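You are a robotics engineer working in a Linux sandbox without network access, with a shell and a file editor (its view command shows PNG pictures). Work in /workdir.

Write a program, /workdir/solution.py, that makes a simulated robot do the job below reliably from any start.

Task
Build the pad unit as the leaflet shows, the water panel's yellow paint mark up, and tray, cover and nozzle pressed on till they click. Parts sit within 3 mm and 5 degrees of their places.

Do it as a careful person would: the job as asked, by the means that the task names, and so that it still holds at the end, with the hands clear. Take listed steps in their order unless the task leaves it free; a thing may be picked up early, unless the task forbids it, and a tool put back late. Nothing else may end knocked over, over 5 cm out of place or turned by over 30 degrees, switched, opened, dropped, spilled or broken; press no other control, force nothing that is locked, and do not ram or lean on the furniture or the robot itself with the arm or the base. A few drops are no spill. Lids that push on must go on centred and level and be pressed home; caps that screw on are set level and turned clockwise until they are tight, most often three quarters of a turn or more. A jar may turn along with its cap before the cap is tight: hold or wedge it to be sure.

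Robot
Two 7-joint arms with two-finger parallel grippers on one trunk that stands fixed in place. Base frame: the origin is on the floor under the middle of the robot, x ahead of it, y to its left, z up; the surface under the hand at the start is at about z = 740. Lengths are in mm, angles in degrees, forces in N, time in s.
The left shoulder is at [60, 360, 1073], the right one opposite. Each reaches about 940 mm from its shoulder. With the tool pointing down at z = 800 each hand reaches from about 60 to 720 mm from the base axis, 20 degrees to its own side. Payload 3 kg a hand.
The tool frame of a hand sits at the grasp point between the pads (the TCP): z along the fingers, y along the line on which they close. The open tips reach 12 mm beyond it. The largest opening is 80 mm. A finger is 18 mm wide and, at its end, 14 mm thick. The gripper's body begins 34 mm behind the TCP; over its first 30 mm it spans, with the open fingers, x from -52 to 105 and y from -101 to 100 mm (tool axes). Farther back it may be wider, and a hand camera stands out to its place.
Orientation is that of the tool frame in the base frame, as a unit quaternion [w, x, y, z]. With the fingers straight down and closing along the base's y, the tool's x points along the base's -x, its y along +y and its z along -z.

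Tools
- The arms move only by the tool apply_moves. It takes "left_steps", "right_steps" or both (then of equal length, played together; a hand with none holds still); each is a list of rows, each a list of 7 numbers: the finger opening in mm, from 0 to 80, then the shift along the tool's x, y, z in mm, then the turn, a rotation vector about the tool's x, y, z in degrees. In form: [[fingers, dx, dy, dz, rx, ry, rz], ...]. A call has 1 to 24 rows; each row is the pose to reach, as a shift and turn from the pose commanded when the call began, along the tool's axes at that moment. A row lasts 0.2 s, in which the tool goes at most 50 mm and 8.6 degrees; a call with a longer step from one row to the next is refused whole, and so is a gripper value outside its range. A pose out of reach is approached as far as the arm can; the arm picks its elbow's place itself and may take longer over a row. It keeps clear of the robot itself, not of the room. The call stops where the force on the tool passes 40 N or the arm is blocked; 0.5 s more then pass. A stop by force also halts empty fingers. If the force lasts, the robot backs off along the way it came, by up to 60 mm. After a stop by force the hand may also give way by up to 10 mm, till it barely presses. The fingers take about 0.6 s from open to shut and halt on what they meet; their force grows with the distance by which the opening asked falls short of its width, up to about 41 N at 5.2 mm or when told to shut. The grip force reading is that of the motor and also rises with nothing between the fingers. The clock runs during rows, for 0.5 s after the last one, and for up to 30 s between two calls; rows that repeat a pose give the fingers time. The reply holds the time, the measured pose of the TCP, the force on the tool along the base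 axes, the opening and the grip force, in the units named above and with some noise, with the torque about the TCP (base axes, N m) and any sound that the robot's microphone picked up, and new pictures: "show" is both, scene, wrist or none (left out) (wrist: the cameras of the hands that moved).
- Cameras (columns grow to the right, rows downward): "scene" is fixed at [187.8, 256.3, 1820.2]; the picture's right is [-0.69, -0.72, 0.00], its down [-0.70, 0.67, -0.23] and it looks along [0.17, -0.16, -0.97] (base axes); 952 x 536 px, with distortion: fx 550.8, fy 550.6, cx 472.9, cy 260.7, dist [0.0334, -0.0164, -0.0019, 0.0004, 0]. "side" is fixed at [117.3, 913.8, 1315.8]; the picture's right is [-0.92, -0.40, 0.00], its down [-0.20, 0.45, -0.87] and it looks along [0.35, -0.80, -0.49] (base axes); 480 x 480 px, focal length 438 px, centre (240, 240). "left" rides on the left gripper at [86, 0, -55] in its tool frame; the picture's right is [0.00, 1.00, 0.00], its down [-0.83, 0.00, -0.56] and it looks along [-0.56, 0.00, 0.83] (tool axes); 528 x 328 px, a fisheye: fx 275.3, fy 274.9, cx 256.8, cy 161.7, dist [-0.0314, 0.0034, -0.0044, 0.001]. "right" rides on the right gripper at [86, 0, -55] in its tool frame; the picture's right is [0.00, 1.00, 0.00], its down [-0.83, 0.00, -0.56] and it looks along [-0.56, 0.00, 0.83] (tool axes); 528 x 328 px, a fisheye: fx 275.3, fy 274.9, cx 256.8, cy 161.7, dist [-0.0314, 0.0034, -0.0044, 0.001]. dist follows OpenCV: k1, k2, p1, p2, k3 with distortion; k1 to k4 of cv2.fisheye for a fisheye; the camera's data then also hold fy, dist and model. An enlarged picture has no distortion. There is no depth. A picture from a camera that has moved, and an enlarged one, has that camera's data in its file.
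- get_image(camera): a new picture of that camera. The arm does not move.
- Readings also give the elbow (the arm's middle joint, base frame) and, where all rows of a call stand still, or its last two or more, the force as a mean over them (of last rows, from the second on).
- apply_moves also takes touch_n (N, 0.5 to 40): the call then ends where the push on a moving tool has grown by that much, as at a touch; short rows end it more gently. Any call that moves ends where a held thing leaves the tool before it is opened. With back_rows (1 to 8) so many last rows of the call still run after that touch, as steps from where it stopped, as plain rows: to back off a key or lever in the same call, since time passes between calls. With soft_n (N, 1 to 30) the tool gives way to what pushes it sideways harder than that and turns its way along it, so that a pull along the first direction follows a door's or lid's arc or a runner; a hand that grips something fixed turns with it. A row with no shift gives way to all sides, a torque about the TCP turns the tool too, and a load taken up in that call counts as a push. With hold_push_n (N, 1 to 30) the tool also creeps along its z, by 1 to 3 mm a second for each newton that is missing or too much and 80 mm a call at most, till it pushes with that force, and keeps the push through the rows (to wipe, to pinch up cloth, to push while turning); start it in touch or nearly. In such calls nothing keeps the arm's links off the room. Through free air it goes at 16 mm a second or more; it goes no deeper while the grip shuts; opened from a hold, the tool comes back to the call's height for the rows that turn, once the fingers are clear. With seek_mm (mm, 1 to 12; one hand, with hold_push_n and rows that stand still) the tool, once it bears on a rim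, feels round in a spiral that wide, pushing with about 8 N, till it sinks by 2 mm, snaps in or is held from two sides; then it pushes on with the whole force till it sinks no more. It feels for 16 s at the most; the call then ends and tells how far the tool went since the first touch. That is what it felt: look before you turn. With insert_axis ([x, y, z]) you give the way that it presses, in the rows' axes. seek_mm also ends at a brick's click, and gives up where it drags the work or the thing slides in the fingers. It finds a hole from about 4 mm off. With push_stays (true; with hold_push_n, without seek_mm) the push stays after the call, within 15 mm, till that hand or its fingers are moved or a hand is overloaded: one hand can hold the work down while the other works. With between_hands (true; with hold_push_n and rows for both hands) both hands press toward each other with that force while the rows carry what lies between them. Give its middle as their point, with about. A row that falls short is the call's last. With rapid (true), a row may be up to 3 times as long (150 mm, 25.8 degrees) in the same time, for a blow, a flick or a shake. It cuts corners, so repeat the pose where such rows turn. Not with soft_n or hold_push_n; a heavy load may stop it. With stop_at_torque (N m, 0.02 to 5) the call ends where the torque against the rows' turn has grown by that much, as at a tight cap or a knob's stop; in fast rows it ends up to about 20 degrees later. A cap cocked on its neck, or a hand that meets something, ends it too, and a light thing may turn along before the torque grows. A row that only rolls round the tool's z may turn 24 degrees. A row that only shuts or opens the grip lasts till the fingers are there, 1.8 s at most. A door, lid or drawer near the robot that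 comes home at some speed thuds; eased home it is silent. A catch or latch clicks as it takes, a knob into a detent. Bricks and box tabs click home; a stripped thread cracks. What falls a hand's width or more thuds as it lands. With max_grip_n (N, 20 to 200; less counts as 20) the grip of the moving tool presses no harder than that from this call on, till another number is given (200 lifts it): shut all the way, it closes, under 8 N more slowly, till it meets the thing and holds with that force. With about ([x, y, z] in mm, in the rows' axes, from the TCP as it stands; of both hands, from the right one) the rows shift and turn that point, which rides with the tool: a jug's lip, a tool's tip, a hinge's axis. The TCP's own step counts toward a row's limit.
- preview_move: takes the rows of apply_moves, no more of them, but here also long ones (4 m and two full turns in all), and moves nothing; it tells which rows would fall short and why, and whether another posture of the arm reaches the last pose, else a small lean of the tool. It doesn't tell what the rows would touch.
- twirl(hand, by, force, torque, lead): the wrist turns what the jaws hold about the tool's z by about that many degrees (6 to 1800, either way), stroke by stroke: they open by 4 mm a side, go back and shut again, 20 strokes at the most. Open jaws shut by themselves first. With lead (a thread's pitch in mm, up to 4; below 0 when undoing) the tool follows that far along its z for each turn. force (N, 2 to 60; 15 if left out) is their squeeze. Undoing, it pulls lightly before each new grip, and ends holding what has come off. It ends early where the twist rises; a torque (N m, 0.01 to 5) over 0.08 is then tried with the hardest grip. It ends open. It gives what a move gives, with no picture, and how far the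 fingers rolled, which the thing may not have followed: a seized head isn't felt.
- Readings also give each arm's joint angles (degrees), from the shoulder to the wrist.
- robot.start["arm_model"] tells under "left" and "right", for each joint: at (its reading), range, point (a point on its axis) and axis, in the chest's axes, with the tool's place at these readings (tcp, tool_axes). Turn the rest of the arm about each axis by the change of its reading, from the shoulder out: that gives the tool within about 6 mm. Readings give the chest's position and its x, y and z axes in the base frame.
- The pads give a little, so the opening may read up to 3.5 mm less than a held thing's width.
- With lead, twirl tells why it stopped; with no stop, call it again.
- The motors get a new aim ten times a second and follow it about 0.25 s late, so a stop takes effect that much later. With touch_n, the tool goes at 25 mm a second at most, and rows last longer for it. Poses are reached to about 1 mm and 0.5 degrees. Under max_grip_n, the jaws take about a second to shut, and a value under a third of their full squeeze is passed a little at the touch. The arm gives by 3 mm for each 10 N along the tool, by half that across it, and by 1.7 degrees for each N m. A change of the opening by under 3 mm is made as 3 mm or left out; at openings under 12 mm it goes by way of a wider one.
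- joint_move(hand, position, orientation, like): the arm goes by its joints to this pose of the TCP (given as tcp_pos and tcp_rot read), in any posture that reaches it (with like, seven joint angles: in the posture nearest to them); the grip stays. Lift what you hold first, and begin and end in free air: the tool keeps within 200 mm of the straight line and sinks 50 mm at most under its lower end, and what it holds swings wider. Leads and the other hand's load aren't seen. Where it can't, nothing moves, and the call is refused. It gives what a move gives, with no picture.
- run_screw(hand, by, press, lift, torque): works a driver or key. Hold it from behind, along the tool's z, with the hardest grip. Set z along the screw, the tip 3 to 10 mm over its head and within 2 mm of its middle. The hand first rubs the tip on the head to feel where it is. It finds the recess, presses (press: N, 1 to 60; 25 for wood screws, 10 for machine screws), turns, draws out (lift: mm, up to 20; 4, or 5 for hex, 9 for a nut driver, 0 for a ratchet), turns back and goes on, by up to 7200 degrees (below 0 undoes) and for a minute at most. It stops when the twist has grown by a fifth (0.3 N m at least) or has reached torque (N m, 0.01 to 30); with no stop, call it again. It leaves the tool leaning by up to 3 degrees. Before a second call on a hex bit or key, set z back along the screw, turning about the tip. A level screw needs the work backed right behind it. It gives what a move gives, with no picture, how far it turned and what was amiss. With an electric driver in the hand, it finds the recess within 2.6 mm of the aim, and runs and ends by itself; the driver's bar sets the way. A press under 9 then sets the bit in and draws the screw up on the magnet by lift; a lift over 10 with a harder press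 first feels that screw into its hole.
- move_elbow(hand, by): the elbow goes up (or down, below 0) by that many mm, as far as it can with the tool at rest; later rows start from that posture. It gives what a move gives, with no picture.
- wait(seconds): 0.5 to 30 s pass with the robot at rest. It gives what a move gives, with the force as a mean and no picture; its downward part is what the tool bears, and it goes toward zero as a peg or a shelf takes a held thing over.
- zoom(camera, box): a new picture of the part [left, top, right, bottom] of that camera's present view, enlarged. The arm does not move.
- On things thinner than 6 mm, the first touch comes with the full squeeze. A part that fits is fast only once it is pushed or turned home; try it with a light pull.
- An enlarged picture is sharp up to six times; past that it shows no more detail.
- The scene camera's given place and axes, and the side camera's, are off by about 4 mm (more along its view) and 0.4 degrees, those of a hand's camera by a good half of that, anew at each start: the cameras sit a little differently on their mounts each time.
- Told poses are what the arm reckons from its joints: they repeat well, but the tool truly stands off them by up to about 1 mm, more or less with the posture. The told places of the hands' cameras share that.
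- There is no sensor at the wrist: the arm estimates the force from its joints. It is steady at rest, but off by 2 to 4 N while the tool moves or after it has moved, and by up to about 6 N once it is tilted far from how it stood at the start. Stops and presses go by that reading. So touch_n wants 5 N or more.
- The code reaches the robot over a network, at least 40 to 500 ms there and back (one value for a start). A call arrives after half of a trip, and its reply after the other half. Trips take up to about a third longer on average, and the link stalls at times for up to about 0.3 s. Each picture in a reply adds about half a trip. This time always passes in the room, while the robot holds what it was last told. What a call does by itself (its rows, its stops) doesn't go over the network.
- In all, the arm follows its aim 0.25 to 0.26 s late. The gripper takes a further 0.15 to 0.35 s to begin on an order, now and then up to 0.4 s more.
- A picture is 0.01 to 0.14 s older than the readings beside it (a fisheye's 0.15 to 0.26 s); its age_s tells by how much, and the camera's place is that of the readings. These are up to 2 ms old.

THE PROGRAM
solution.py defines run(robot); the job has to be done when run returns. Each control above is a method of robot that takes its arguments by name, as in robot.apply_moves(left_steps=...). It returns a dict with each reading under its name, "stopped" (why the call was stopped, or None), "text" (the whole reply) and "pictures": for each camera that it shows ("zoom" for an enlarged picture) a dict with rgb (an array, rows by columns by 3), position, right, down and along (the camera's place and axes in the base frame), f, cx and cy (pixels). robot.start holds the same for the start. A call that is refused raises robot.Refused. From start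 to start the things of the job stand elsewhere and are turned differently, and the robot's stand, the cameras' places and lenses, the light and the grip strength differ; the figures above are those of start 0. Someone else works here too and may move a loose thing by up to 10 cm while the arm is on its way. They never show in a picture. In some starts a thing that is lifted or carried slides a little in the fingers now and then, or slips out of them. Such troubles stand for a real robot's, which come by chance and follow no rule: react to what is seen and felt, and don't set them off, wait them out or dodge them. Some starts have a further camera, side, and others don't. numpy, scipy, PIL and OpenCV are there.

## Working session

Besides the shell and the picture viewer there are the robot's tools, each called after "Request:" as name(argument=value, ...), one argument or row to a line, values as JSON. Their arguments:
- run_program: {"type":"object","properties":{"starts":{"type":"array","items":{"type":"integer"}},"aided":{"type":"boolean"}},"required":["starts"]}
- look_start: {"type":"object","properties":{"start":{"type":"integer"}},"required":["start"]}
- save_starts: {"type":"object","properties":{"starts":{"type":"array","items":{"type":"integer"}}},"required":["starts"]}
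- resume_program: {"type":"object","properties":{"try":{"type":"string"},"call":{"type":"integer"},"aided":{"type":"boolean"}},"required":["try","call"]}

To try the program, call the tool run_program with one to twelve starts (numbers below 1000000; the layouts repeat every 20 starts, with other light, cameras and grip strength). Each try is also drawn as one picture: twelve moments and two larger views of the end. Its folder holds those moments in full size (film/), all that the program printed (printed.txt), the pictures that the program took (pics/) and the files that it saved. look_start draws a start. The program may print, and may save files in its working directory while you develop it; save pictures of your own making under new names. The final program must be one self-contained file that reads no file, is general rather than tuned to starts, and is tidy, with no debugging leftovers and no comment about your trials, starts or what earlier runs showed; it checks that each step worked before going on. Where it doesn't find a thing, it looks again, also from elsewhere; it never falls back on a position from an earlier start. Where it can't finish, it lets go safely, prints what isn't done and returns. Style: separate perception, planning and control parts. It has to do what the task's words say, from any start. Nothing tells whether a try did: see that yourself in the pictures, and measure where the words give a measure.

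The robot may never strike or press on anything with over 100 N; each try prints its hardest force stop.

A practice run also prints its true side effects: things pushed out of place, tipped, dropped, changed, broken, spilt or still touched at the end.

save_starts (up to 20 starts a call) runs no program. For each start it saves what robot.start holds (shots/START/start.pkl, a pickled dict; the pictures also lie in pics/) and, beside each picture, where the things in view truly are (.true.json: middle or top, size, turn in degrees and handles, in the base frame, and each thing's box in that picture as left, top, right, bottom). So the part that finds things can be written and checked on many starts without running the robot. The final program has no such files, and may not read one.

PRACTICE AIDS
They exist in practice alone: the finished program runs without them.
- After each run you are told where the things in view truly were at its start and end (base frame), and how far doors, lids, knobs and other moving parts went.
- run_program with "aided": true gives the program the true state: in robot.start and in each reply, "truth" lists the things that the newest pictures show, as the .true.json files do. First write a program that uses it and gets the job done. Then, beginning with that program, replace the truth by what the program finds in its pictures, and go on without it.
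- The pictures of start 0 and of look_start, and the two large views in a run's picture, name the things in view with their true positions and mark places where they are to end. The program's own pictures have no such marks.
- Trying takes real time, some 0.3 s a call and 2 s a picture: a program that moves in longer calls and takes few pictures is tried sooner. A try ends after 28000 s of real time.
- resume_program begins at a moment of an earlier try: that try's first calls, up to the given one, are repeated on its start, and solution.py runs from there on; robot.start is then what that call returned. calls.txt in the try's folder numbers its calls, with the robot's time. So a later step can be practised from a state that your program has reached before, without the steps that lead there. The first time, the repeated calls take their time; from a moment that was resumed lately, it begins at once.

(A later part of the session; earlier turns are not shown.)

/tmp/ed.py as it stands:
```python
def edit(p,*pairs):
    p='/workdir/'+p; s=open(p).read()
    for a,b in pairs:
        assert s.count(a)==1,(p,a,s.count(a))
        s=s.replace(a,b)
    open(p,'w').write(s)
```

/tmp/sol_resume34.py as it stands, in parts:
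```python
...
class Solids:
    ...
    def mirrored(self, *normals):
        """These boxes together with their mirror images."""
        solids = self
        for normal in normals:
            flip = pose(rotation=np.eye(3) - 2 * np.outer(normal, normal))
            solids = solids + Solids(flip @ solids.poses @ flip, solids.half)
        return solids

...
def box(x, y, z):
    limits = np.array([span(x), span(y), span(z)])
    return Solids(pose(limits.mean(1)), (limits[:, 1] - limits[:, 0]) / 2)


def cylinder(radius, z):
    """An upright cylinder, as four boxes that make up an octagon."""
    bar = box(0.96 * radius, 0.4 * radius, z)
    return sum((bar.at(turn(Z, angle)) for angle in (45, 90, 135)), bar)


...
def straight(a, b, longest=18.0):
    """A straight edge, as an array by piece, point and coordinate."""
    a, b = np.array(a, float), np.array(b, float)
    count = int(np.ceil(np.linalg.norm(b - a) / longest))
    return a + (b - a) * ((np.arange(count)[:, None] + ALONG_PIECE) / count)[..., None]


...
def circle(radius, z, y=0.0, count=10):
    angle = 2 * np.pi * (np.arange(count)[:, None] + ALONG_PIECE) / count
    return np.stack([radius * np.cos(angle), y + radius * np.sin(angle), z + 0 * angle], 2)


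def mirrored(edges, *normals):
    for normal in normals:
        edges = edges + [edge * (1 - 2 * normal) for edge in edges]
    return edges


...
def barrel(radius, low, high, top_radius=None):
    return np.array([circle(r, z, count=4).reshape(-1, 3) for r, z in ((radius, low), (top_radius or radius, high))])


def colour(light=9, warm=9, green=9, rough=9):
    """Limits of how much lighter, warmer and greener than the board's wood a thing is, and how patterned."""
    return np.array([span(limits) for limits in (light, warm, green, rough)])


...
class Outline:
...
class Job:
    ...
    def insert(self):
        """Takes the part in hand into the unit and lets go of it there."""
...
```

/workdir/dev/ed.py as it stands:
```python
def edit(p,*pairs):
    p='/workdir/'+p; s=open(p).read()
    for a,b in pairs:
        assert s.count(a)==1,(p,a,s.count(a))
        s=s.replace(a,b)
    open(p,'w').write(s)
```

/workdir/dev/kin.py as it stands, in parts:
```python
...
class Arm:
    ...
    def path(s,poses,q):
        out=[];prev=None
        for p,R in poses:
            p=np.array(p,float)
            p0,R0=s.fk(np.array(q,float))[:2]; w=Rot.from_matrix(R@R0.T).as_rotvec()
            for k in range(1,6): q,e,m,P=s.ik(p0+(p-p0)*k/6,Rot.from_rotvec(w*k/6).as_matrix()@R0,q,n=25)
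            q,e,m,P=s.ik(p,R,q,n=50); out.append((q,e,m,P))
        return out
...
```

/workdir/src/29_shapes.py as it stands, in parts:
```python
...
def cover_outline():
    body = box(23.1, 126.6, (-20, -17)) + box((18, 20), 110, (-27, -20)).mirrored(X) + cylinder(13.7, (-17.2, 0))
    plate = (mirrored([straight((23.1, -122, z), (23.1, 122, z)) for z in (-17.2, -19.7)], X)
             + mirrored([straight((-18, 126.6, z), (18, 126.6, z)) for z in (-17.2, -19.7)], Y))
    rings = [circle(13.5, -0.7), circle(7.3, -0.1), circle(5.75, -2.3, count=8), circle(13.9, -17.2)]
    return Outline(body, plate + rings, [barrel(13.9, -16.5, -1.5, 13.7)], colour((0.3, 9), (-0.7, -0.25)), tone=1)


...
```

```bash
cd /workdir && cat src/00_head.py src/30_kit.py src/38_world.py
```

```text
"""Builds the pad unit in the leaflet's order: strainer, frame, water panel, tray, cover, nozzle.

The file holds, in this order: geometry, the models of the kit and the robot, perception,
planning, control, and the steps of the job.
"""

import heapq
import itertools
from contextlib import suppress
from dataclasses import dataclass, field, replace

import cv2
import numpy as np
from scipy import ndimage
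from scipy.spatial.transform import Rotation


class Trouble(Exception):
    """Something did not go as it should; the step is begun afresh."""


class Slip(Trouble):
    """A part has slipped out of the fingers."""

    def __init__(self, part):
        super().__init__(f"the {part.name} slipped out of the fingers")
        self.part = part


class Refusal(Trouble):
    """A move cannot be made, and nothing has been touched."""


# ==================================================================================================
# The model of the kit. Each part's own axes are those that it has in the finished unit: z up,
# y along the base, x to the base's far side.
# ==================================================================================================

BOARD_TOP = 752.0
BASE_ON_BOARD = shift(60, -45)
BOARD_SIZE = np.array([170.0, 420.0])
BOARD_FIXTURES = (box(52, (21, 34), (0, 30)).mirrored(Y).at(shift(0, -360))
                  + cylinder(12.5, (0, 18)).at(shift(-20, -265))
                  + box((30, 62), (135, 172), (0, 12)).mirrored(X, Y).at(BASE_ON_BOARD))
# The bench, and the room beyond the board's edges, which is left to whatever stands there.
KEEP_OUT = (box((-250, 900), 1200, (-100, -12)) + box((190, 900), 1200, (0, 265))
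            + box((460, 900), 1200, (0, 1200)) + box((30, 900), (-1200, -432), (0, 145)))


@dataclass
class Grasp:
    tool: np.ndarray      # the tool's pose in the part's axes
    width: float
    opening: float
    cost: float = 0.0
    aside: float = 0.0    # the wide open hand stands off by this, and one finger draws the part in
    exact: bool = True    # if not, the part may turn as the fingers close, and end up narrower
    second: bool = False  # it is for a part that already stands in the unit

    def stance(self, taking):
        """The tool's pose in the part's axes and the opening, on taking the part or leaving it."""
        if taking and self.aside:
            return self.tool @ shift(y=self.aside), 80
        return self.tool, self.opening

    @property
    def error(self):
        """How the part may sit in the fingers, in the tool's axes. One that hangs from them lies flat between them."""
        return spread((1.3, 0.2, 1.3), (0.15, 0.8, 0.25)) if self.second else spread((1, 0.5, 1), (0.7, 1, 0.7))

    @property
    def slip(self):
        """How it may have moved in them from one look to the next."""
        return spread((1, 0, 1), (0, 1.2, 0)) if self.second else spread((2.5, 0.3, 2.5), (0.6, 3, 0.9))


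@dataclass(eq=False, repr=False)
class Part:
    name: str
    solids: Solids
    outline: Outline
    rests: tuple = (pose(),)      # how it may lie on the board, the usual way first
    seat: np.ndarray = field(default_factory=pose)      # its place in the base's axes
    turns: tuple = (0,)           # the turns about z that leave it the same
    foot: tuple = (0, 0, 0)       # a corner with which it enters the unit
    depth: float = 0.0            # how far above its seat it first meets the unit
    play: tuple = (0.2, 0.2)      # how loosely it sits there, along x and y
    clicks: bool = False
    grasps: list = ()             # to mount it
    spare_grasps: list = ()       # only to move it to where there is more room
    second_grasps: list = ()      # for the other hand, where one cannot take it all the way
    pushes: list = ()             # to press it home with the fingertips
    rim: tuple = ()               # where the fingertips set on to tip it upright, should it lie on its side

    @property
    def feet(self):
        return np.array([(x, y, 1) for x in (-1, 1) for y in (-1, 1)]) * self.foot

    def lies_as_usual(self, T):
        return angle_between(T[2, :3], self.rests[0][2, :3]) < 20


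def nearest_turn(part, T, other):
    """Of the poses that look the same as T, the one nearest to the other."""
    return max((T @ turn(Z, angle) for angle in part.turns), key=lambda same: np.sum(same[:3, :3] * other[:3, :3]))


def alike(part, T, other, distance, angle):
    return bool(np.less(apart(nearest_turn(part, T, other), other), (distance, angle)).all())


def grasp_family(point, approach, closing, width, play, tilts=(0,), cost=0.0, flipped=0.0):
    """Grasps at a point, tilted about the closing line; `flipped` prices the camera's other side."""
    straight = pose(point) @ axes(approach, closing)
    return [Grasp(straight @ turn(Y, tilt) @ turn(Z, flip), width, min(width + 2 * play, 80),
                  cost + abs(tilt) / 15 + extra)
            for tilt in tilts for flip, extra in ((0, 0), (180, flipped)) if extra is not None]


def base_part():
    pan = box(50, 160, (0, 6)) + box((47, 50), 160, (0, 35)).mirrored(X) + box(50, (157, 160), (0, 35)).mirrored(Y)
    post = (box(36, (110, 145.5), (0, 45)) + box(36, (137, 145.5), (0, 105))
            + box((29.7, 36), (122, 145.5), (0, 105)).mirrored(X))
    return Part("base", pan + post.mirrored(Y), base_outline(), turns=(0, 180))


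def strainer_part():
    tilts = (0, -12, 12, -20, 20, -28, 28)
    grasps = [grasp for aside, play in ((0, 8), (0, 4), (-4, 4), (4, 4))
              for grasp in grasp_family((aside, 0, 24), -Z, Y, 38, play, tilts, abs(aside) / 3 + (8 - play) / 4, None)]
    spare = []
    for forward in (0, -2, 2):
        spare += grasp_family((2 * forward, 0, 24), -Z, Y, 38, 4, range(-45, 46, 5), abs(forward) / 3, None)
        for side in (-1, 1):
            by_wall = grasp_family((forward, 16 * side, 23), -Z, Y, 5, 3, range(-25, 26, 5), 1 + abs(forward) / 3, None)
            spare += by_wall + [replace(grasp, aside=31 * side, cost=grasp.cost + 1) for grasp in by_wall]
    spare = [replace(grasp, exact=False) for grasp in spare]
    rests = (pose(), shift(12, 0, 19) @ axes(-X, Y))
    return Part("strainer", cylinder(19, (0, 24)), strainer_outline(), rests, shift(z=6), tuple(range(0, 360, 10)),
                depth=9, play=(1, 1), grasps=grasps, spare_grasps=spare)


def frame_part():
    leg = box(28.5, (129.5, 136), (-1, 289.3)) + box((24.5, 28.5), (122, 134.5), (-1, 285.5)).mirrored(X)
    solids = leg.mirrored(Y) + box(28.5, 133, (-1, 22)) + box(19, 70, (-7, 0)) + box(8, 8, (-20, 0))
    grasps = [grasp for side in (-1, 1)
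              for grasp in grasp_family((-23, side * 128.3, 112), X, -Y, 12.3, 14, (0, -15, 15), flipped=1.0)]
    return Part("frame", solids, frame_outline(), (shift(-135, 0, 28.4) @ turn(Y, 90),), shift(z=46), foot=(28, 135, -1),
                depth=60, play=(1.2, 1.2), grasps=grasps, spare_grasps=grasps)


def panel_part():
    grasps = grasp_family((0, -106.5, 60), Y, X, 41, 14, flipped=2.0)
    second = [replace(grasp, second=True) for along in (0, -35, 35, -70, 70)
              for grasp in grasp_family((0, along, 113), -Z, X, 41, 12, (0, -12, 12, -22, 22), cost=abs(along) / 35)]
    return Part("panel", box(20.5, 126.5, 123), panel_outline(), (shift(z=126.5) @ axes(-X, -Z),), shift(z=186),
                (0, 180), (20, 126, -123), depth=272, play=(3, 1.5), grasps=grasps, second_grasps=second)


def tray_part():
    solids = box(22.3, 127, (-50, 0)) + box(35.5, 113, (-2, 0)) + box(16.5, 132, (-2, 0))
    across = [grasp for along in (-20, 20) for grasp in grasp_family((0, along, 1), -Z, X, 70.5, 5, (0, -12, 12))]
    by_wall = [grasp for side, along in itertools.product((-28, 28), (-20, 20))
               for grasp in grasp_family((side, along, 1), -Z, X, 15, 4, (0, -12, 12))]
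    pushes = grasp_family((0, 18, FINGER_TIP), -Z, X, 44, 0, (0, -12, 12))
    rests = (shift(z=50), shift(z=28) @ turn(Y, 75.5) @ shift(z=25))
    return Part("tray", solids, tray_outline(), rests, shift(z=338), foot=(22, 120, -50), depth=47, clicks=True,
                grasps=across, spare_grasps=by_wall, pushes=pushes, rim=(21, 0, 7))


def cover_part():
    solids = box(23, 127, (-20, -17)) + box(20, 112, (-27, -20)) + cylinder(13.8, (-17, 0))
    grasps = [grasp for angle in (0, 90, 45, -45)
              for grasp in grasp_family((0, 0, -1), -Z, direction(angle), 27, 9, (0, -12, 12), cost=abs(angle) / 60)]
    pushes = [grasp for angle in (0, 90)
              for grasp in grasp_family((0, 0, FINGER_TIP), -Z, direction(angle), 0, 0, (0, -12, 12))]
    return Part("cover", solids, cover_outline(), (shift(z=27),), shift(z=358), (0, 180), (20, 110, -27), depth=8,
                clicks=True, grasps=grasps, spare_grasps=grasps, pushes=pushes)


def nozzle_part():
    solids = cylinder(5.4, (-16, 0)) + cylinder(11, (0, 12)) + cylinder(8.4, (12, 30))
    grasps = [grasp for (tilt, height), play in itertools.product(((0, 3), (12, 4.5), (22, 5.5)), (7, 3.5))
              for grasp in grasp_family((height, 0, 22), -X, Y, 16.5, play, (-tilt,), (7 - play) / 4, flipped=3.0)]
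    slants = [(np.array([0, np.cos(a), np.sin(a)]), max(22.0, 46 * abs(np.sin(a)) + 14 * abs(np.cos(a))))
              for a in np.radians([0, -15, 15, -30, 30, -45, 45, -75, 75, 90])]
    spare = [grasp for (closing, width), tilt, forward, height
             in itertools.product(slants, range(-50, 51, 5), (0, -4, 4), (3, 6))
             for grasp in grasp_family((height + min(abs(tilt) / 8, 2), 0, 7) + forward * np.cross(X, closing), -X,
                                       closing, round(width), 4, (tilt,),
                                       3 * abs(closing[1] * closing[2]) + (abs(forward) + height - 3) / 6)]
    spare = [replace(grasp, exact=False) for grasp in spare]
    pushes = [grasp for angle in (0, 90)
              for grasp in grasp_family((0, 0, 30 + FINGER_TIP), -Z, direction(angle), 0, 0, (0, -12, 12))]
    return Part("nozzle", solids, nozzle_outline(), (shift(7, 0, 10) @ axes(-X, Y),), shift(z=358),
                tuple(range(0, 360, 60)), (0, 0, -16), depth=16, clicks=True, grasps=grasps, spare_grasps=spare, pushes=pushes)


BOARD = Part("board", box(*BOARD_SIZE, (-12, 0)), board_outline(), turns=(0, 180))
BASE, STRAINER, FRAME, PANEL = base_part(), strainer_part(), frame_part(), panel_part()
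TRAY, COVER, NOZZLE = tray_part(), cover_part(), nozzle_part()
ORDER = (STRAINER, FRAME, PANEL, TRAY, COVER, NOZZLE)
SUPPORT = {STRAINER: BASE, FRAME: BASE, PANEL: FRAME, TRAY: FRAME, COVER: TRAY, NOZZLE: COVER}


def bearers_of(part):
    """The parts by which a part's seat is known."""
    return [SUPPORT[part], *([SUPPORT[SUPPORT[part]]] if SUPPORT[part] in SUPPORT else [])]


# ==================================================================================================
# Perception: what is believed
# ==================================================================================================

def looseness(part):
    """The covariance of a part about its seat."""
    return flat(0.6 * np.array(part.play), 0.2 * part.play[0]) + spread(0.15, 0.06)


def adjoint(T):
    """Takes a small motion in the axes of T to the axes in which T is given."""
    R, lever = T[:3, :3], np.cross(np.eye(3), T[:3, 3])
    return np.block([[R, np.radians(1) * lever @ R], [np.zeros((3, 3)), R]])


class World:
    """The poses of parts, hands and cameras, with the covariance of all their errors together.

    A thing may ride on a carrier: a part or a camera on a hand, a hand on its told pose. What one
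    picture shows of two things thus tells how they stand to each other, whatever the camera's error."""

    def __init__(self):
        self.local, self.carrier, self.slot = {}, {}, {}
        self.covariance = np.zeros((0, 0))
        self.mounted = []

    def __contains__(self, key):
        return key in self.local

    def __getitem__(self, key):
        carrier = self.carrier.get(key)
        return self.local[key] if carrier is None else self[carrier] @ self.local[key]

    def copy(self):
        other = World()
        other.take_over(self)
        return other

    def take_over(self, other):
        for name, value in vars(other).items():
            setattr(self, name, value.copy())

    def place(self, key, T, covariance, carrier=None):
        """Starts afresh with a thing; T is its pose on its carrier."""
        if key not in self.slot:
            self.slot[key] = slice(len(self.covariance), len(self.covariance) + 6)
            self.covariance = np.pad(self.covariance, (0, 6))
        own = self.slot[key]
        self.covariance[own], self.covariance[:, own] = 0, 0
        self.covariance[own, own] = covariance
        self.local[key], self.carrier[key] = T, carrier

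    def forget(self, key):
        self.local.pop(key, None)
        self.carrier.pop(key, None)

    def loosen(self, keys, covariance, frame):
        """Allows for these things having moved together, by a covariance about the given frame."""
        moves = np.zeros((len(self.covariance), 6))
        for key in keys:
            moves[self.slot[key]] = adjoint(inv(self[key]) @ frame)
        self.covariance += moves @ covariance @ moves.T

    def suppose(self, part, T, covariance):
        """Starts afresh with a part at about this pose. All parts that are not held ride on the base."""
        self.place(part, T if part is BASE else inv(self[BASE]) @ T, spread(0, 0), None if part is BASE else BASE)
        self.loosen([part], covariance, part.solids.at(T).middle)

    def fade(self, key, kept, usual, covariance):
        """Keeps only a share of what is known of a pose that otherwise scatters so about a usual one."""
        own = self.slot[key]
        self.local[key] = between(usual, self.local[key], kept)
        self.covariance[own] *= kept
        self.covariance[:, own] *= kept
        self.covariance[own, own] += (1 - kept ** 2) * covariance

    def note_mounted(self, part):
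        """From now on the part rides on what bears it."""
        self.place(part, inv(self[SUPPORT[part]]) @ self.nearest_seat(part), looseness(part), SUPPORT[part])
        self.mounted.append(part)

    def unsettle(self, part):
        """Allows for the base or a mounted part having shifted within its play."""
        if part is BASE:
            self.loosen([BASE], flat(0.6, 0.2), self[BASE])
        else:
            self.fade(part, 0.8, inv(self[SUPPORT[part]]) @ self.nearest_seat(part), looseness(part))

    def carry(self, key, carrier):
        """Hands a thing over to another carrier, where it is."""
        T, own, moves = self[key], self.slot[key], np.eye(len(self.covariance))
        for holder, sign in ((self.carrier[key], 1), (carrier, -1)):
            moves[own, self.slot[holder]] += sign * adjoint(inv(T) @ self[holder])
        self.covariance = moves @ self.covariance @ moves.T
        self.local[key], self.carrier[key] = inv(self[carrier]) @ T, carrier

    def correct(self, change):
        for key, own in self.slot.items():
            if key in self:
                self.local[key] = self.local[key] @ from_twist(change[own])

    def slopes(self, key, points, ways):
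        """How far points of a thing move along the given ways with each of the errors."""
        slopes = np.zeros((len(points), len(self.covariance)))
        while key in self.slot:
            T = self[key]
            levers = np.radians(np.cross(points - T[:3, 3], ways))
            slopes[:, self.slot[key]] = np.c_[ways @ T[:3, :3], levers @ T[:3, :3]]
            key = self.carrier[key]
        return slopes

    def offset_slopes(self, key, other, points):
        """The slopes of where these points of one thing are relative to another, along x, y and z."""
        points, ways = np.repeat(points, 3, 0), np.tile(np.eye(3), (len(points), 1))
        return self.slopes(key, points, ways) - self.slopes(other, points, ways)

    def doubt(self, key, other, points):
        """The largest standard deviations along x, y and z of these points, relative to another thing."""
        slopes = self.offset_slopes(key, other, points)
        return np.sqrt((slopes @ self.covariance * slopes).sum(1)).reshape(-1, 3).max(0)

    @property
    def parts(self):
        return [part for part in (BASE, *ORDER) if part in self]

    @property
    def board(self):
        return self[BASE] @ inv(BASE_ON_BOARD)

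    def off_board(self, points):
        """How far points lie beyond the board's edges, seen from above."""
        return np.linalg.norm((np.abs(apply(inv(self.board), points)[..., :2]) - BOARD_SIZE).clip(0), axis=-1)

    def seat(self, part):
        """Where the part belongs, as the part that bears it stands now."""
        return self[SUPPORT[part]] @ inv(SUPPORT[part].seat) @ part.seat

    def nearest_seat(self, part):
        return nearest_turn(part, self.seat(part), self[part])

    def best_place(self, part):
        """Where a part that sits loosely is best left: halfway between its seat and its place on the base."""
        seat = self.nearest_seat(part)
        return between(seat, nearest_turn(part, self[BASE] @ part.seat, seat), 0.5)

    def feet_offsets(self, part):
        """How far a part's feet are from where they belong, in the seat's axes."""
        return apply(inv(self.nearest_seat(part)) @ self[part], part.feet) - part.feet

    def over_seat(self, part):
        """Tells whether a part is in the unit or above it, roughly in line with its seat."""
        return part in self and np.abs(self.feet_offsets(part)[:, :2]).max() < 45

    def solids(self, without=()):
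        things = (part.solids.at(self[part]) for part in self.parts if part not in without)
        return sum(things, BOARD_FIXTURES.at(self.board))
```

```bash
cd /workdir && cat src/70_job.py
```

```text
# ==================================================================================================
# The job
# ==================================================================================================

ATTEMPTS = 8          # at each part
HAND_OVER = 112.0     # how far above its seat the panel changes hands
AWKWARD = 11.0        # the cost of a plan from which on the part is first moved to a better place
TOUCH, PRESS = 8.0, 30.0
TOLERANCE = 2.2       # how far from its place a part may seem to be, as first put in
CAMERAS = (*SIDES, "scene")


class Job:
    def __init__(self, robot):
        self.world = World()
        self.link = Link(robot, self.world)
        self.hands = [Hand(self.link, self.world, name) for name in SIDES]
        self.planner = Planner(self.world, self.hands)
        self.eyes = Eyes(self.link, self.world, self.hands)
        self.plan = None         # by which the part in hand was picked up
        self.source = None       # where it lay
        self.failures = 0        # at putting it in with this grip
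        self.corrections = 0     # how often it has been taken up again to set it better
        self.dropped = False

    @property
    def holder(self):
        return next((hand for hand in self.hands if hand.load), None)

    # ---- Moving about ----

    def go(self, hand, posture):
        if not any(hand.follow(self.planner.route(hand, posture)) for _ in range(3)):
            raise Refusal(f"the {hand.name} arm did not get where it was sent")

    def travel(self, hand, tool, near=None):
        """Takes the hand through free air to a tool pose, in a posture near the given one."""
        q, margin = self.planner.postures(hand.arm, tool[None]) if near is None else hand.arm.solve(tool[None], near)
        if margin[0] < 0:
            raise Trouble(f"the {hand.name} hand cannot reach there")
        if apart(hand.pose, tool)[0] > 4 or np.abs(hand.joints - q[0]).max() > 30:
            self.go(hand, q[0])

    def travel_to_any(self, hand, postures):
        """Takes the hand to the first of these postures that it can get to. Tells whether it did."""
        for q in postures[:4]:
            try:
                self.go(hand, q)
                return True
            except Refusal as refusal:
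                log('refusal', refusal)  #D
                continue
        return False

    def withdraw(self, hand):
        target = self.planner.way_out(hand)
        if target is not None:
            hand.line(target)

    def park(self, hand):
        self.travel(hand, shift(400, 540 * hand.side, 1200) @ DOWN)
        hand.set_fingers(80)

    def park_both(self):
        """Parks the hands, the one that is farther over on its own side first."""
        for hand in sorted(self.hands, key=lambda hand: -hand.side * hand.pose[1, 3]):
            self.park(hand)

    # ---- Finding the parts ----

    def lookouts(self):
        """Yields cameras that look at the board: the scene camera, then a hand's from place after place."""
        self.park_both()
        yield "scene"
        for x, y in ((-60, -200), (-60, 200), (60, -300), (60, 300), (-100, 0), (120, 0)):
            spot = apply(self.world.board if BASE in self.world else shift(500, 0, BOARD_TOP), (x, y, 0))
            hand = self.hands[int(spot[1] < 0)]
            self.park(self.planner.other(hand))
            views = self.planner.viewpoints(hand, spot, (330, 400, 480), (65, 85), lambda view: view[2, 2] * 20)
            if self.travel_to_any(hand, views):
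                yield hand.name

    def get_ready(self):
        for hand in self.hands:
            hand.line(shift(z=max(0, 1150 - hand.aim[2, 3])) @ hand.aim, 0.5)
        self.park_both()
        for hand in self.hands:
            self.eyes.calibrate(hand)
        if not any(map(self.eyes.find_base, self.lookouts())):
            raise Trouble("the base was not found")
        self.eyes.survey("scene", ORDER)
        self.eyes.register()

    def search(self, wanted):
        """Looks for all loose parts, and goes on looking for those whose place is not known."""
        missing = [part for part in ORDER if part not in self.world.mounted]
        for camera in self.lookouts():
            self.eyes.survey(camera, missing)
            missing = [part for part in missing if part not in self.world]
            if not missing:
                break
        if wanted in missing:
            raise Trouble(f"the {wanted.name} was not found")

    # ---- Picking up and putting down ----

    def stays_put(self, hand, part, tolerance):
        """Looks at a part that the hand is about to grasp. Tells whether it is where it was, as far as can be seen."""
        before = self.world[part]
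        if len(self.eyes.in_sight(hand.name, part)) < 8:
            log('out of sight')  #D
            return True
        if self.eyes.survey(hand.name, [part]):
            self.world.forget(part)
            raise Trouble(f"the {part.name} is no longer where it was")
        if len(self.planner.equal_turns(part)) > 8:
            self.world.local[part] = inv(self.world[BASE]) @ pose(self.world[part][:3, 3], before[:3, :3])
        corners = part.solids.corners
        moved = np.linalg.norm(apply(self.world[part], corners) - apply(before, corners), axis=1).max()
        log('moved by %.1f' % moved)  #D
        return moved < tolerance

    def approach(self, hand, tool, opening):
        hand.set_fingers(opening)
        hand.line(tool @ shift(z=-45))
        if hand.feel([tool], TOUCH) and hand.feel([tool], 1.5 * TOUCH):
            raise Trouble("the fingers met something on the way to a part")

    def get_to(self, part, plan):
        """Brings the open fingers to a part. Leaves it, and tells so, if it has been moved meanwhile."""
        hand = plan.hand
        stance, opening = plan.grasp.stance(True)
        self.planner.tried.append(self.world[part] @ stance)
        self.park(self.planner.other(hand))
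        hand.set_fingers(80)
        self.travel(hand, self.world[part] @ stance @ shift(z=-BACK_OFF), plan.pick)
        if not self.stays_put(hand, part, 8):
            return False
        self.approach(hand, self.world[part] @ stance, opening)
        if not self.stays_put(hand, part, 4):
            self.withdraw(hand)
            return False
        hand.line(self.world[part] @ stance)
        return True

    def lay_hold(self, part, plan):
        """Grips a part. Tells whether it was still there."""
        if not self.get_to(part, plan):
            return False
        self.plan, self.failures, self.dropped = plan, 0, False
        plan.hand.grip(part, plan.grasp)
        return True

    def pick(self, part, plan):
        """Picks a part up from the board. Tells whether it was still there to be picked."""
        hand = plan.hand
        if not self.lay_hold(part, plan):
            return False
        self.source = self.world[part]
        hand.line(shift(z=10) @ hand.aim)
        hand.line(hand.aim @ shift(z=10 - BACK_OFF))
        self.eyes.inspect([hand.name], part, hand.grasp.slip, hand.pose, in_unit=False)
        return True

    def let_go(self, hand):
        hand.release()
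        hand.line(hand.aim @ shift(z=-BACK_OFF))

    def put_down(self, hand, place, near=None):
        part = hand.load
        self.travel(hand, shift(z=60) @ place @ inv(hand.held), near)
        self.eyes.inspect([hand.name], part, hand.grasp.slip, hand.pose, in_unit=False)
        hand.line(shift(z=12) @ place @ inv(hand.held))
        hand.feel([shift(z=-20) @ hand.aim], 6, 2)
        self.let_go(hand)
        self.world.suppose(part, place, flat(2, 2) + REST_ERROR)

    def set_upright(self, part):
        """Tips a part that lies on its side back upright."""
        grasps, arc = righting(part, self.world[part])
        plan = self.planner.reach(part, grasps, self.hands, False, arc[-1])
        dev_plan('upright', part, plan)  #D
        if not plan:
            raise Trouble(f"there is no room to set the {part.name} upright")
        if self.get_to(part, plan):
            plan.hand.feel([step @ plan.hand.aim for step in arc], 1.5 * TOUCH)
            plan.hand.line(shift(z=BACK_OFF) @ plan.hand.aim)
            self.world.forget(part)
            self.search(part)

    def take(self, part):
        """Picks a part up in a grasp that serves to mount it, after moving it to a better place if need be."""
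        moves = 0
        for _ in range(6):
            if part.rim and not part.lies_as_usual(self.world[part]):
                self.set_upright(part)
                continue
            stop = HAND_OVER if part.second_grasps else 0
            seats = [shift(z=stop) @ self.world.seat(part) @ turn(Z, angle) for angle in part.turns]
            lift = part.depth - stop + HOVER
            plan, aside = self.planner.transfer(part, part.grasps, seats, lift), None
            dev_plan('plan', part, plan)  #D
            if part.spare_grasps and (not plan or (plan.cost > AWKWARD and not moves)):
                places = self.planner.free_places(part, seats, lift)
                aside = places and self.planner.transfer(part, part.spare_grasps, places, 60)
                dev_plan('aside', part, aside)  #D
            if aside and (not plan or aside.cost < plan.cost - 1):
                if self.pick(part, aside):
                    self.put_down(aside.hand, aside.target, aside.place)
                    self.stays_put(aside.hand, part, 0)
                    moves += 1
            elif not plan:
                raise Trouble(f"there is no room to grasp the {part.name}")
            elif self.pick(part, plan):
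                return
        raise Trouble(f"the {part.name} could not be picked up")

    # ---- Mounting ----

    def holding(self, hand, height, deviation=pose()):
        """The tool's pose that holds the load at this height over its seat."""
        part = hand.load
        seat = self.world.best_place(part) if hand.grasp.second else nearest_turn(part, self.world.seat(part), self.plan.target)
        return shift(z=height) @ seat @ deviation @ inv(hand.held)

    def post_watch(self, hand, height):
        """Takes the other hand to where its camera best shows how the load, at this height, stands to the unit."""
        part, helper = hand.load, self.planner.other(hand)
        now = self.world.feet_offsets(part)[:, 2].mean()
        down = shift(z=-min(now, 200))
        swept = hand.solids().at(down) + hand.solids().at(shift(*-BACK_OFF * hand.pose[:3, 2]) @ down)
        mouth = apply(self.world.seat(part), (0, 0, part.depth + part.foot[2]))
        doubt = self.eyes.judge_of_views(hand, helper, now - height)
        helper.set_fingers(80)
        views = self.planner.viewpoints(helper, mouth, np.array([150, 210, 290]) + 0.7 * part.foot[1], (8, 28, 48, 65),
                                        lambda view: 12 * doubt(view), swept)
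        self.travel_to_any(helper, views)

    def watch(self, hand):
        """Looks at how the load stands to the unit."""
        if not self.eyes.inspect(CAMERAS, hand.load, hand.grasp.slip, hand.pose):
            raise Trouble(f"the {hand.load.name} cannot be seen in the {hand.name} hand")
        dev_state(self, hand.load)  #D

    def line_up(self, hand, height):
        """Lowers the load to this height over its seat, and sees to it that it is in line there."""
        for _ in range(3):
            now = max(self.world.feet_offsets(hand.load)[:, 2].mean(), height)
            if hand.feel([self.holding(hand, now), self.holding(hand, height)], TOUCH):
                raise Trouble(f"the {hand.load.name} met something on its way down")
            self.watch(hand)
            if np.less(apart(hand.aim, self.holding(hand, height)), (2, 1)).all():
                return
        raise Trouble(f"the {hand.load.name} could not be lined up")

    def thread(self, hand):
        """Enters a load that is held by one end, and sees to it that both ends have gone in."""
        part = hand.load
        path = [self.holding(hand, part.depth, step) for step in threading(part, hand.grasp)]
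        if hand.feel(path, TOUCH):
            raise Trouble(f"the {part.name} met something as it went in")
        self.watch(hand)
        if self.world.feet_offsets(part)[:, 2].max() > part.depth - 7:
            raise Trouble(f"an end of the {part.name} has not gone in")

    def hand_over(self, hand):
        """Lets the other hand take the load, which stands in the unit, by its upper edge."""
        part, helper = hand.load, self.planner.other(hand)
        self.line_up(hand, HAND_OVER)
        plan = self.planner.reach(part, part.second_grasps, [helper], True, shift(z=-HAND_OVER))
        dev_plan('second', part, plan)  #D
        if not plan:
            raise Trouble(f"the {part.name} cannot be handed over")
        self.travel(helper, self.world[part] @ plan.grasp.tool @ shift(z=-BACK_OFF), plan.pick)
        self.watch(hand)
        self.approach(helper, self.world[part] @ plan.grasp.tool, plan.grasp.opening)
        helper.grip(part, plan.grasp)
        self.let_go(hand)

    def is_down(self, part):
        return self.link.clicked or self.world.feet_offsets(part)[:, 2].max() < min(7, part.depth - 3)

    def lower(self, hand):
        """Lowers the load onto its seat, and presses it home if it is to click."""
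        part = hand.load
        now = self.world.feet_offsets(part)[:, 2].mean()
        self.link.clicked = False
        hand.feel([self.holding(hand, now)] * 2 + [self.holding(hand, -9)], TOUCH, 2)
        log('down', np.round(self.world.feet_offsets(part).mean(0), 1), self.link.clicked, hand._reading('wrist_force'))  #D
        if part.clicks and not self.link.clicked and self.is_down(part):
            hand.feel([shift(z=-25) @ hand.aim], PRESS, 1.1)
            log('press', np.round(self.world.feet_offsets(part).mean(0), 1), self.link.clicked, hand._reading('wrist_force'))  #D
        if not self.link.clicked:
            self.watch(hand)
        if not self.is_down(part):
            raise Trouble(f"the {part.name} has not gone down to its seat")

    def insert(self):
        """Takes the part in hand into the unit and lets go of it there."""
        hand = self.holder
        part = hand.load
        if not hand.grasp.second:
            self.travel(hand, self.holding(hand, part.depth + HOVER), self.plan.place)
            self.eyes.inspect([hand.name], part, hand.grasp.slip, hand.pose)
            self.post_watch(hand, part.depth + 5)
            self.watch(hand)
            self.line_up(hand, part.depth + 5)
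            if abs(hand.grasp.tool[1, 3]) > 100:
                self.thread(hand)
            elif part.depth > 30:
                self.line_up(hand, part.depth - 15)
            if part.second_grasps:
                self.hand_over(hand)
                hand = self.holder
        if hand.grasp.second:
            self.post_watch(hand, 15)
            self.watch(hand)
            self.line_up(hand, 15)
        self.lower(hand)
        self.let_go(hand)

    def look_over(self, part):
        """Looks at a part that has been left in the unit, if need be from elsewhere. Tells whether it is there."""
        needed, motion = (GOOD_SUPPORT, spread((4, 4, 10), 3)) if self.dropped else (LEAST_SUPPORT, spread(1.2, 0.5))
        for hand in (None, *self.hands):
            if hand:
                self.park(self.planner.other(hand))
                middle = part.solids.at(self.world[part]).middle[:3, 3]
                views = self.planner.viewpoints(hand, middle, (250, 350), (28, 48, 65), lambda view: 5 * view[2, 2])
                self.travel_to_any(hand, views)
            if self.eyes.inspect(CAMERAS, part, motion, self.world[part]) >= needed or self.link.clicked:
                return True
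        return False

    def sits_well(self, part):
        middle, place = (apply(T, part.solids.middle[:3, 3]) for T in (self.world[part], self.world.best_place(part)))
        doubt = self.world.doubt(part, SUPPORT[part], middle[None])
        distance = np.linalg.norm((np.abs(middle - place) - doubt / 2).clip(0)[:2])
        return self.is_down(part) and distance < TOLERANCE + 0.6 * self.corrections

    def press_home(self, part):
        """Presses on a part with the fingertips."""
        plan = self.planner.reach(part, part.pushes, self.hands, False)
        dev_plan('push', part, plan)  #D
        if plan:
            hand, tool = plan.hand, self.world[part] @ plan.grasp.tool
            self.park(self.planner.other(hand))
            self.travel(hand, tool @ shift(z=-BACK_OFF), plan.pick)
            hand.set_fingers(plan.grasp.opening)
            hand.line(shift(z=15) @ tool)
            hand.feel([shift(z=-25) @ tool], PRESS + 5, 1.1)
            log('pushed', np.round(twist(inv(tool) @ hand.pose), 1), self.link.clicked, hand._reading('wrist_force'))  #D
            hand.line(shift(z=BACK_OFF / 2) @ tool)

    def take_again(self, part):
        """Lays hold of a part that stands in the unit."""
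        self.corrections += 1
        plan = self.planner.reach(part, part.second_grasps or part.grasps, self.hands, False)
        dev_plan('again', part, plan)  #D
        if plan:
            self.lay_hold(part, replace(plan, target=self.world[part], place=plan.pick))

    def mount(self, part):
        """Does what is still to be done for a part to sit in its place."""
        if not self.holder and not self.world.over_seat(part):
            self.search(part)
            self.take(part)
        if self.holder:
            self.insert()
        if not self.look_over(part):
            self.world.forget(part)
            raise Trouble(f"the {part.name} is not in the unit")
        dev_state(self, part, 'FINAL', self.link.clicked)  #D
        if part.clicks and not self.link.clicked and self.is_down(part):
            self.press_home(part)
        if not (self.link.clicked if part.clicks else self.sits_well(part)):
            self.take_again(part)
            raise Trouble(f"the {part.name} did not {'click' if part.clicks else 'sit well'}")
        self.world.note_mounted(part)

    # ---- Getting over trouble ----

    def get_clear(self):
        """Takes the hands away from what they are near, and a load out of the unit."""
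        if self.holder and self.link.clicked and self.world.over_seat(self.holder.load):
            self.let_go(self.holder)
        holder = self.holder
        for hand in self.hands:
            if hand is not holder:
                self.withdraw(hand)
        if holder and self.world.over_seat(holder.load):
            with suppress(Refusal):
                self.park(self.planner.other(holder))
            height = 25 if holder.grasp.second else holder.load.depth + HOVER
            rise = height - self.world.feet_offsets(holder.load)[:, 2].min()
            holder.line(shift(z=max(0, rise)) @ holder.aim, 0.15)
        elif holder:
            self.withdraw(holder)

    def put_back(self):
        """Sets down what a hand holds: where it came from, or in the unit if it already stands there."""
        hand = self.holder
        if hand and hand.grasp.second:
            hand.feel([shift(z=-2 * HAND_OVER) @ hand.aim], TOUCH, 2)
            self.let_go(hand)
        elif hand:
            self.park(self.planner.other(hand))
            self.put_down(hand, self.source)

    def recover(self, trouble):
        self.get_clear()
        if isinstance(trouble, Slip) and not self.holder:
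            self.dropped = True
            self.park_both()
            if self.world.over_seat(trouble.part):
                self.world.suppose(trouble.part, self.world.nearest_seat(trouble.part), looseness(trouble.part))
            else:
                self.world.forget(trouble.part)
        self.failures += 1
        if self.failures >= 3:
            self.put_back()

    def persist(self, step, *arguments):
        """Does a step, and after any trouble gets the hands clear and does it again."""
        trouble = None
        for _ in range(ATTEMPTS):
            try:
                if trouble:
                    self.recover(trouble)
                return step(*arguments)
            except Trouble as new_trouble:
                trouble = new_trouble
                print(f"Trouble: {trouble}.")
                log('TROUBLE', trouble)  #D
        raise trouble

    def run(self):
        try:
            self.persist(self.get_ready)
            for part in ORDER:
                self.corrections, self.link.clicked = 0, False
                self.persist(self.mount, part)
        except Trouble:
            print("Not mounted:", ", ".join(part.name for part in ORDER if part not in self.world.mounted))
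            for step in (self.get_clear, self.put_back):
                with suppress(Trouble):
                    step()
        else:
            print("The pad unit is built.")
        with suppress(Trouble):
            self.persist(self.park_both)


def run(robot):
    Job(robot).run()
```

```bash
cd /workdir && python - <<'EOF'
import sys
sys.path.insert(0,'dev')
from ed import edit
edit('src/29_shapes.py',
("""    body = box(23.1, 126.6, (-20, -17)) + box((18, 20), 110, (-27, -20)).mirrored(X) + cylinder(13.7, (-17.2, 0))
    plate = (mirrored([straight((23.1, -122, z), (23.1, 122, z)) for z in (-17.2, -19.7)], X)
             + mirrored([straight((-18, 126.6, z), (18, 126.6, z)) for z in (-17.2, -19.7)], Y))
    rings = [circle(13.5, -0.7), circle(7.3, -0.1), circle(5.75, -2.3, count=8), circle(13.9, -17.2)]
    return Outline(body, plate + rings, [barrel(13.9, -16.5, -1.5, 13.7)], colour((0.3, 9), (-0.7, -0.25)), tone=1)
""","""    body = box(23.1, 126.6, (-19, -17)) + box((18, 20), 110, (-27, -19)).mirrored(X) + cylinder(13.7, (-17, -3))
    plate = (mirrored([straight((x, -122, z), (x, 122, z)) for x, z in ((22.9, -17), (23.2, -18.7))], X)
             + mirrored([straight((-18, 126.6, z), (18, 126.6, z)) for z in (-17.2, -19.4)], Y))
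    rings = [circle(13.7, -1.1), circle(7.3, -0.7), circle(5.75, -2.8, count=8), circle(14.05, -17)]
    return Outline(body, plate + rings, [barrel(13.9, -16.5, -1.5, 13.7)], colour((0.3, 9), (-0.7, -0.25)), tone=1)
"""))
EOF
./build.sh dev; export OMP_NUM_THREADS=1; python dev/calib.py cover runs/025_start4* runs/024_start3[0-3]; cat dev/rp.py | head -60; cat dev/devtail.py
```

```text
2350 solution.py
144 fits
('y', 22.9, 0.0, -17.0)        [ 0.03 -0.   -0.13] [0.01 0.5  0.08] found 0.93 of 4361
('y', 23.2, 0.0, -18.7)        [-0.28 -0.    1.58] [0.01 0.5  0.08] found 0.95 of 4084
('x', 0.0, 126.6, -17.2)       [-0.   -0.06 -0.06] [0.5  0.03 0.09] found 0.90 of 409
('x', 0.0, 126.6, -19.4)       [-0.    0.08 -0.19] [0.5  0.03 0.12] found 0.92 of 216
('ring', 13.7, -1.1)           [ 0.07  0.   -0.17] [0.03 0.5  0.08] found 0.72 of 1495
('ring', 7.3, -0.7)            [ 0.02  0.   -0.16] [0.03 0.5  0.09] found 0.64 of 1417
('ring', 5.75, -2.8)           [-0.02  0.    0.58] [0.03 0.5  0.09] found 0.74 of 1180
('ring', 14.05, -17.0)         [ 0.07  0.   -0.11] [0.06 0.5  0.12] found 0.59 of 792
bars                           [0.05 0.   0.  ] [0.03 0.5  0.5 ] found 0.70 of 539
# replay tools
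exec(open('/workdir/dev/pl.py').read())
def key(k): return PARTS.get(k,k)
def load_world(d):
    W=World(); W.local={key(k):v for k,v in d['local'].items() if k!='pads'}; W.carrier={key(k):key(v) for k,v in d['carrier'].items()}; W.slot={key(k):v for k,v in d['slot'].items()}
    W.covariance=d['covariance'].astype(float); W.mounted=[PARTS[p] for p in d['mounted']]; return W
_D={}
def run_data(run):
    if run not in _D: _D[run]=pickle.load(open(f'runs/{run}/dev.pkl','rb'))
    return _D[run]
_P={}
def _pics(run):
    if run not in _P:
        calls=[int(l.split()[0]) for l in open(f'runs/{run}/calls.txt') if l.split()[-1]=='zoom']
        files=sorted(glob.glob(f'runs/{run}/pics/*_zoom.png'),key=lambda f:int(os.path.basename(f).split('_')[0]))
        if len(calls)!=len(files):
            calls=calls[-len(files):]; first=run_data(run)['fits'][0]['pics'][0][0]; calls=[c-calls[0]+first for c in calls]
        _P[run]={n:f[:-4] for n,f in zip(calls,files)}
    return _P[run]
def load_pic(run,n,cam,poses,half):
    f=_pics(run)[n]; c=json.load(open(f+'.json')); c['rgb']=cv2.imread(f+'.png')[...,::-1].copy()
    p=Picture(c,cam,Solids(poses.astype(float),half)); p.n=n; p.told=cam_pose(c); return p
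def load_fit(run,i):
    F=run_data(run)['fits'][i]
    return load_world(F['prior']),load_world(F['post']),[load_pic(run,*p) for p in F['pics']],[PARTS[p] for p in F['parts']]

import pickle, time, traceback
np.set_printoptions(suppress=True, linewidth=200, precision=2)
DEV={'calls':[],'fits':[],'n':0,'t':0,'truth':{}}
LOG=open('log.txt','w')
def log(*a): print('%3d %5.0f'%(DEV['n'],DEV['t']),*a,flush=True,file=LOG)
NAMES={'drain strainer':STRAINER,'short pad frame':FRAME,'small water panel':PANEL,'black water tray':TRAY,'splash cover':COVER,'feed nozzle':NOZZLE,'drain base':BASE}
def dev_call(link,name,args,reply):
    DEV['n']+=1; DEV['t']=link.readings.get('time',0)
    if name=='zoom':
        reply['pictures']['zoom']['n']=DEV['n']
        for t in reply.get('truth',[]):
            if t['name'] in NAMES: DEV['truth'][NAMES[t['name']]]=(DEV['n'],t)
    if name not in('zoom','wait'):
        DEV['calls'].append((DEV['n'],name,args,{k:v for k,v in reply.items() if k not in('pictures','text','truth')}))
        extra=[l for l in reply['text'].split('\n') if not l.startswith(('time','left_','right_','chest','left joints','right joints')) and 'as much as was asked' not in l]
        if extra: log('TEXT',[l[:300] for l in extra])
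_pi=Picture.__init__
def _init(self,data,*a): _pi(self,data,*a); self.n=data.get('n')
Picture.__init__=_init
def dev_name(k): return getattr(k,'name',k)
def dev_world(W): return dict(local={dev_name(k):v for k,v in W.local.items()},carrier={dev_name(k):dev_name(v) for k,v in W.carrier.items()},slot={dev_name(k):v for k,v in W.slot.items() if k in W or dev_name(k)!='pads'},covariance=W.covariance.astype(np.float32),mounted=[p.name for p in W.mounted])
CENTRE={BASE:52,STRAINER:12,FRAME:134.8,PANEL:0,TRAY:-25.5,COVER:-14.5,NOZZLE:7}
def dev_truth(W,part):
    if part not in DEV['truth'] or DEV['n']-DEV['truth'][part][0]>8: return ''
    t=DEV['truth'][part][1]; return ' T-B%s y%s t%s'%(np.round(np.array(t['centre'])-apply(W[part],[0,0,CENTRE[part]]),1),t['yaw'],t['tilt'])
def dev_fit(eyes,tag,W,pictures,parts,result,motion=None,frame=None):
    if tag=='follow':
        tag+=' '+','.join('%.2f:%.0f'%(r.support[parts[0]],r.evidence)+'*'*(r is result) for r in DEV['follow'])
        if not result: result=DEV.get('rejected') or DEV['follow'][-1]; tag+=' NONE'
    DEV['rejected']=None
    trial=result.world; support={p:result.support.get(p,0) for p in parts}
    DEV['fits'].append(dict(tag=tag,motion=motion,frame=frame,pics=[(p.n,p.camera,p.screens.poses.astype(np.float32),p.screens.half) for p in pictures],parts=[p.name for p in parts],prior=dev_world(W),post=dev_world(trial),support={p.name:v for p,v in support.items()},widths={h.name:h.width for h in eyes.hands}))
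    log('#%d'%(len(DEV['fits'])-1),tag,''.join(p.camera[0] for p in pictures),'; '.join('%s %.2f d%.1f/%.1f%s'%(p.name,support[p],*apart(W[p],trial[p]),dev_truth(trial,p)) for p in parts))
def dev_plan(tag,part,plan): log(tag,part.name,plan and (plan.hand.name,'%.1f'%plan.cost,np.round(twist(plan.grasp.tool)),plan.grasp.opening,np.round(plan.pick),None if plan.target is None else np.round(plan.target[:3,3])))
def dev_state(job,part,*more):
    W=job.world; log('  >',*more,part.name,'off',np.round(twist(inv(W.nearest_seat(part))@W[part]),1),'doubt',W.doubt(part,SUPPORT[part],apply(W[part],part.feet)),
        *[('slid',np.round(twist(h.held@h.grasp.tool),1)) for h in job.hands if h.load is part])
_run=run
def run(robot):
    t=time.process_time()
    try: _run(robot)
    except Exception as e: traceback.print_exc(file=LOG); print('EXC',repr(e))
    log('cpu',time.process_time()-t)
    if 'truth' in robot.start:
        T={t['name']:t for t in robot.get_image(camera='scene').get('truth',[])}
        b=np.array((T.get('drain base') or DEV['truth'][BASE][1])['centre'])
        log('END base',b,*['%s %s'%(NAMES[k].name,np.array(t['centre'])-b) for k,t in T.items() if k in NAMES and NAMES[k] is not BASE])
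    pickle.dump(dict(calls=DEV['calls'],fits=DEV['fits'],start={k:v for k,v in robot.start.items() if k!='pictures'}),open('dev.pkl','wb'))
```

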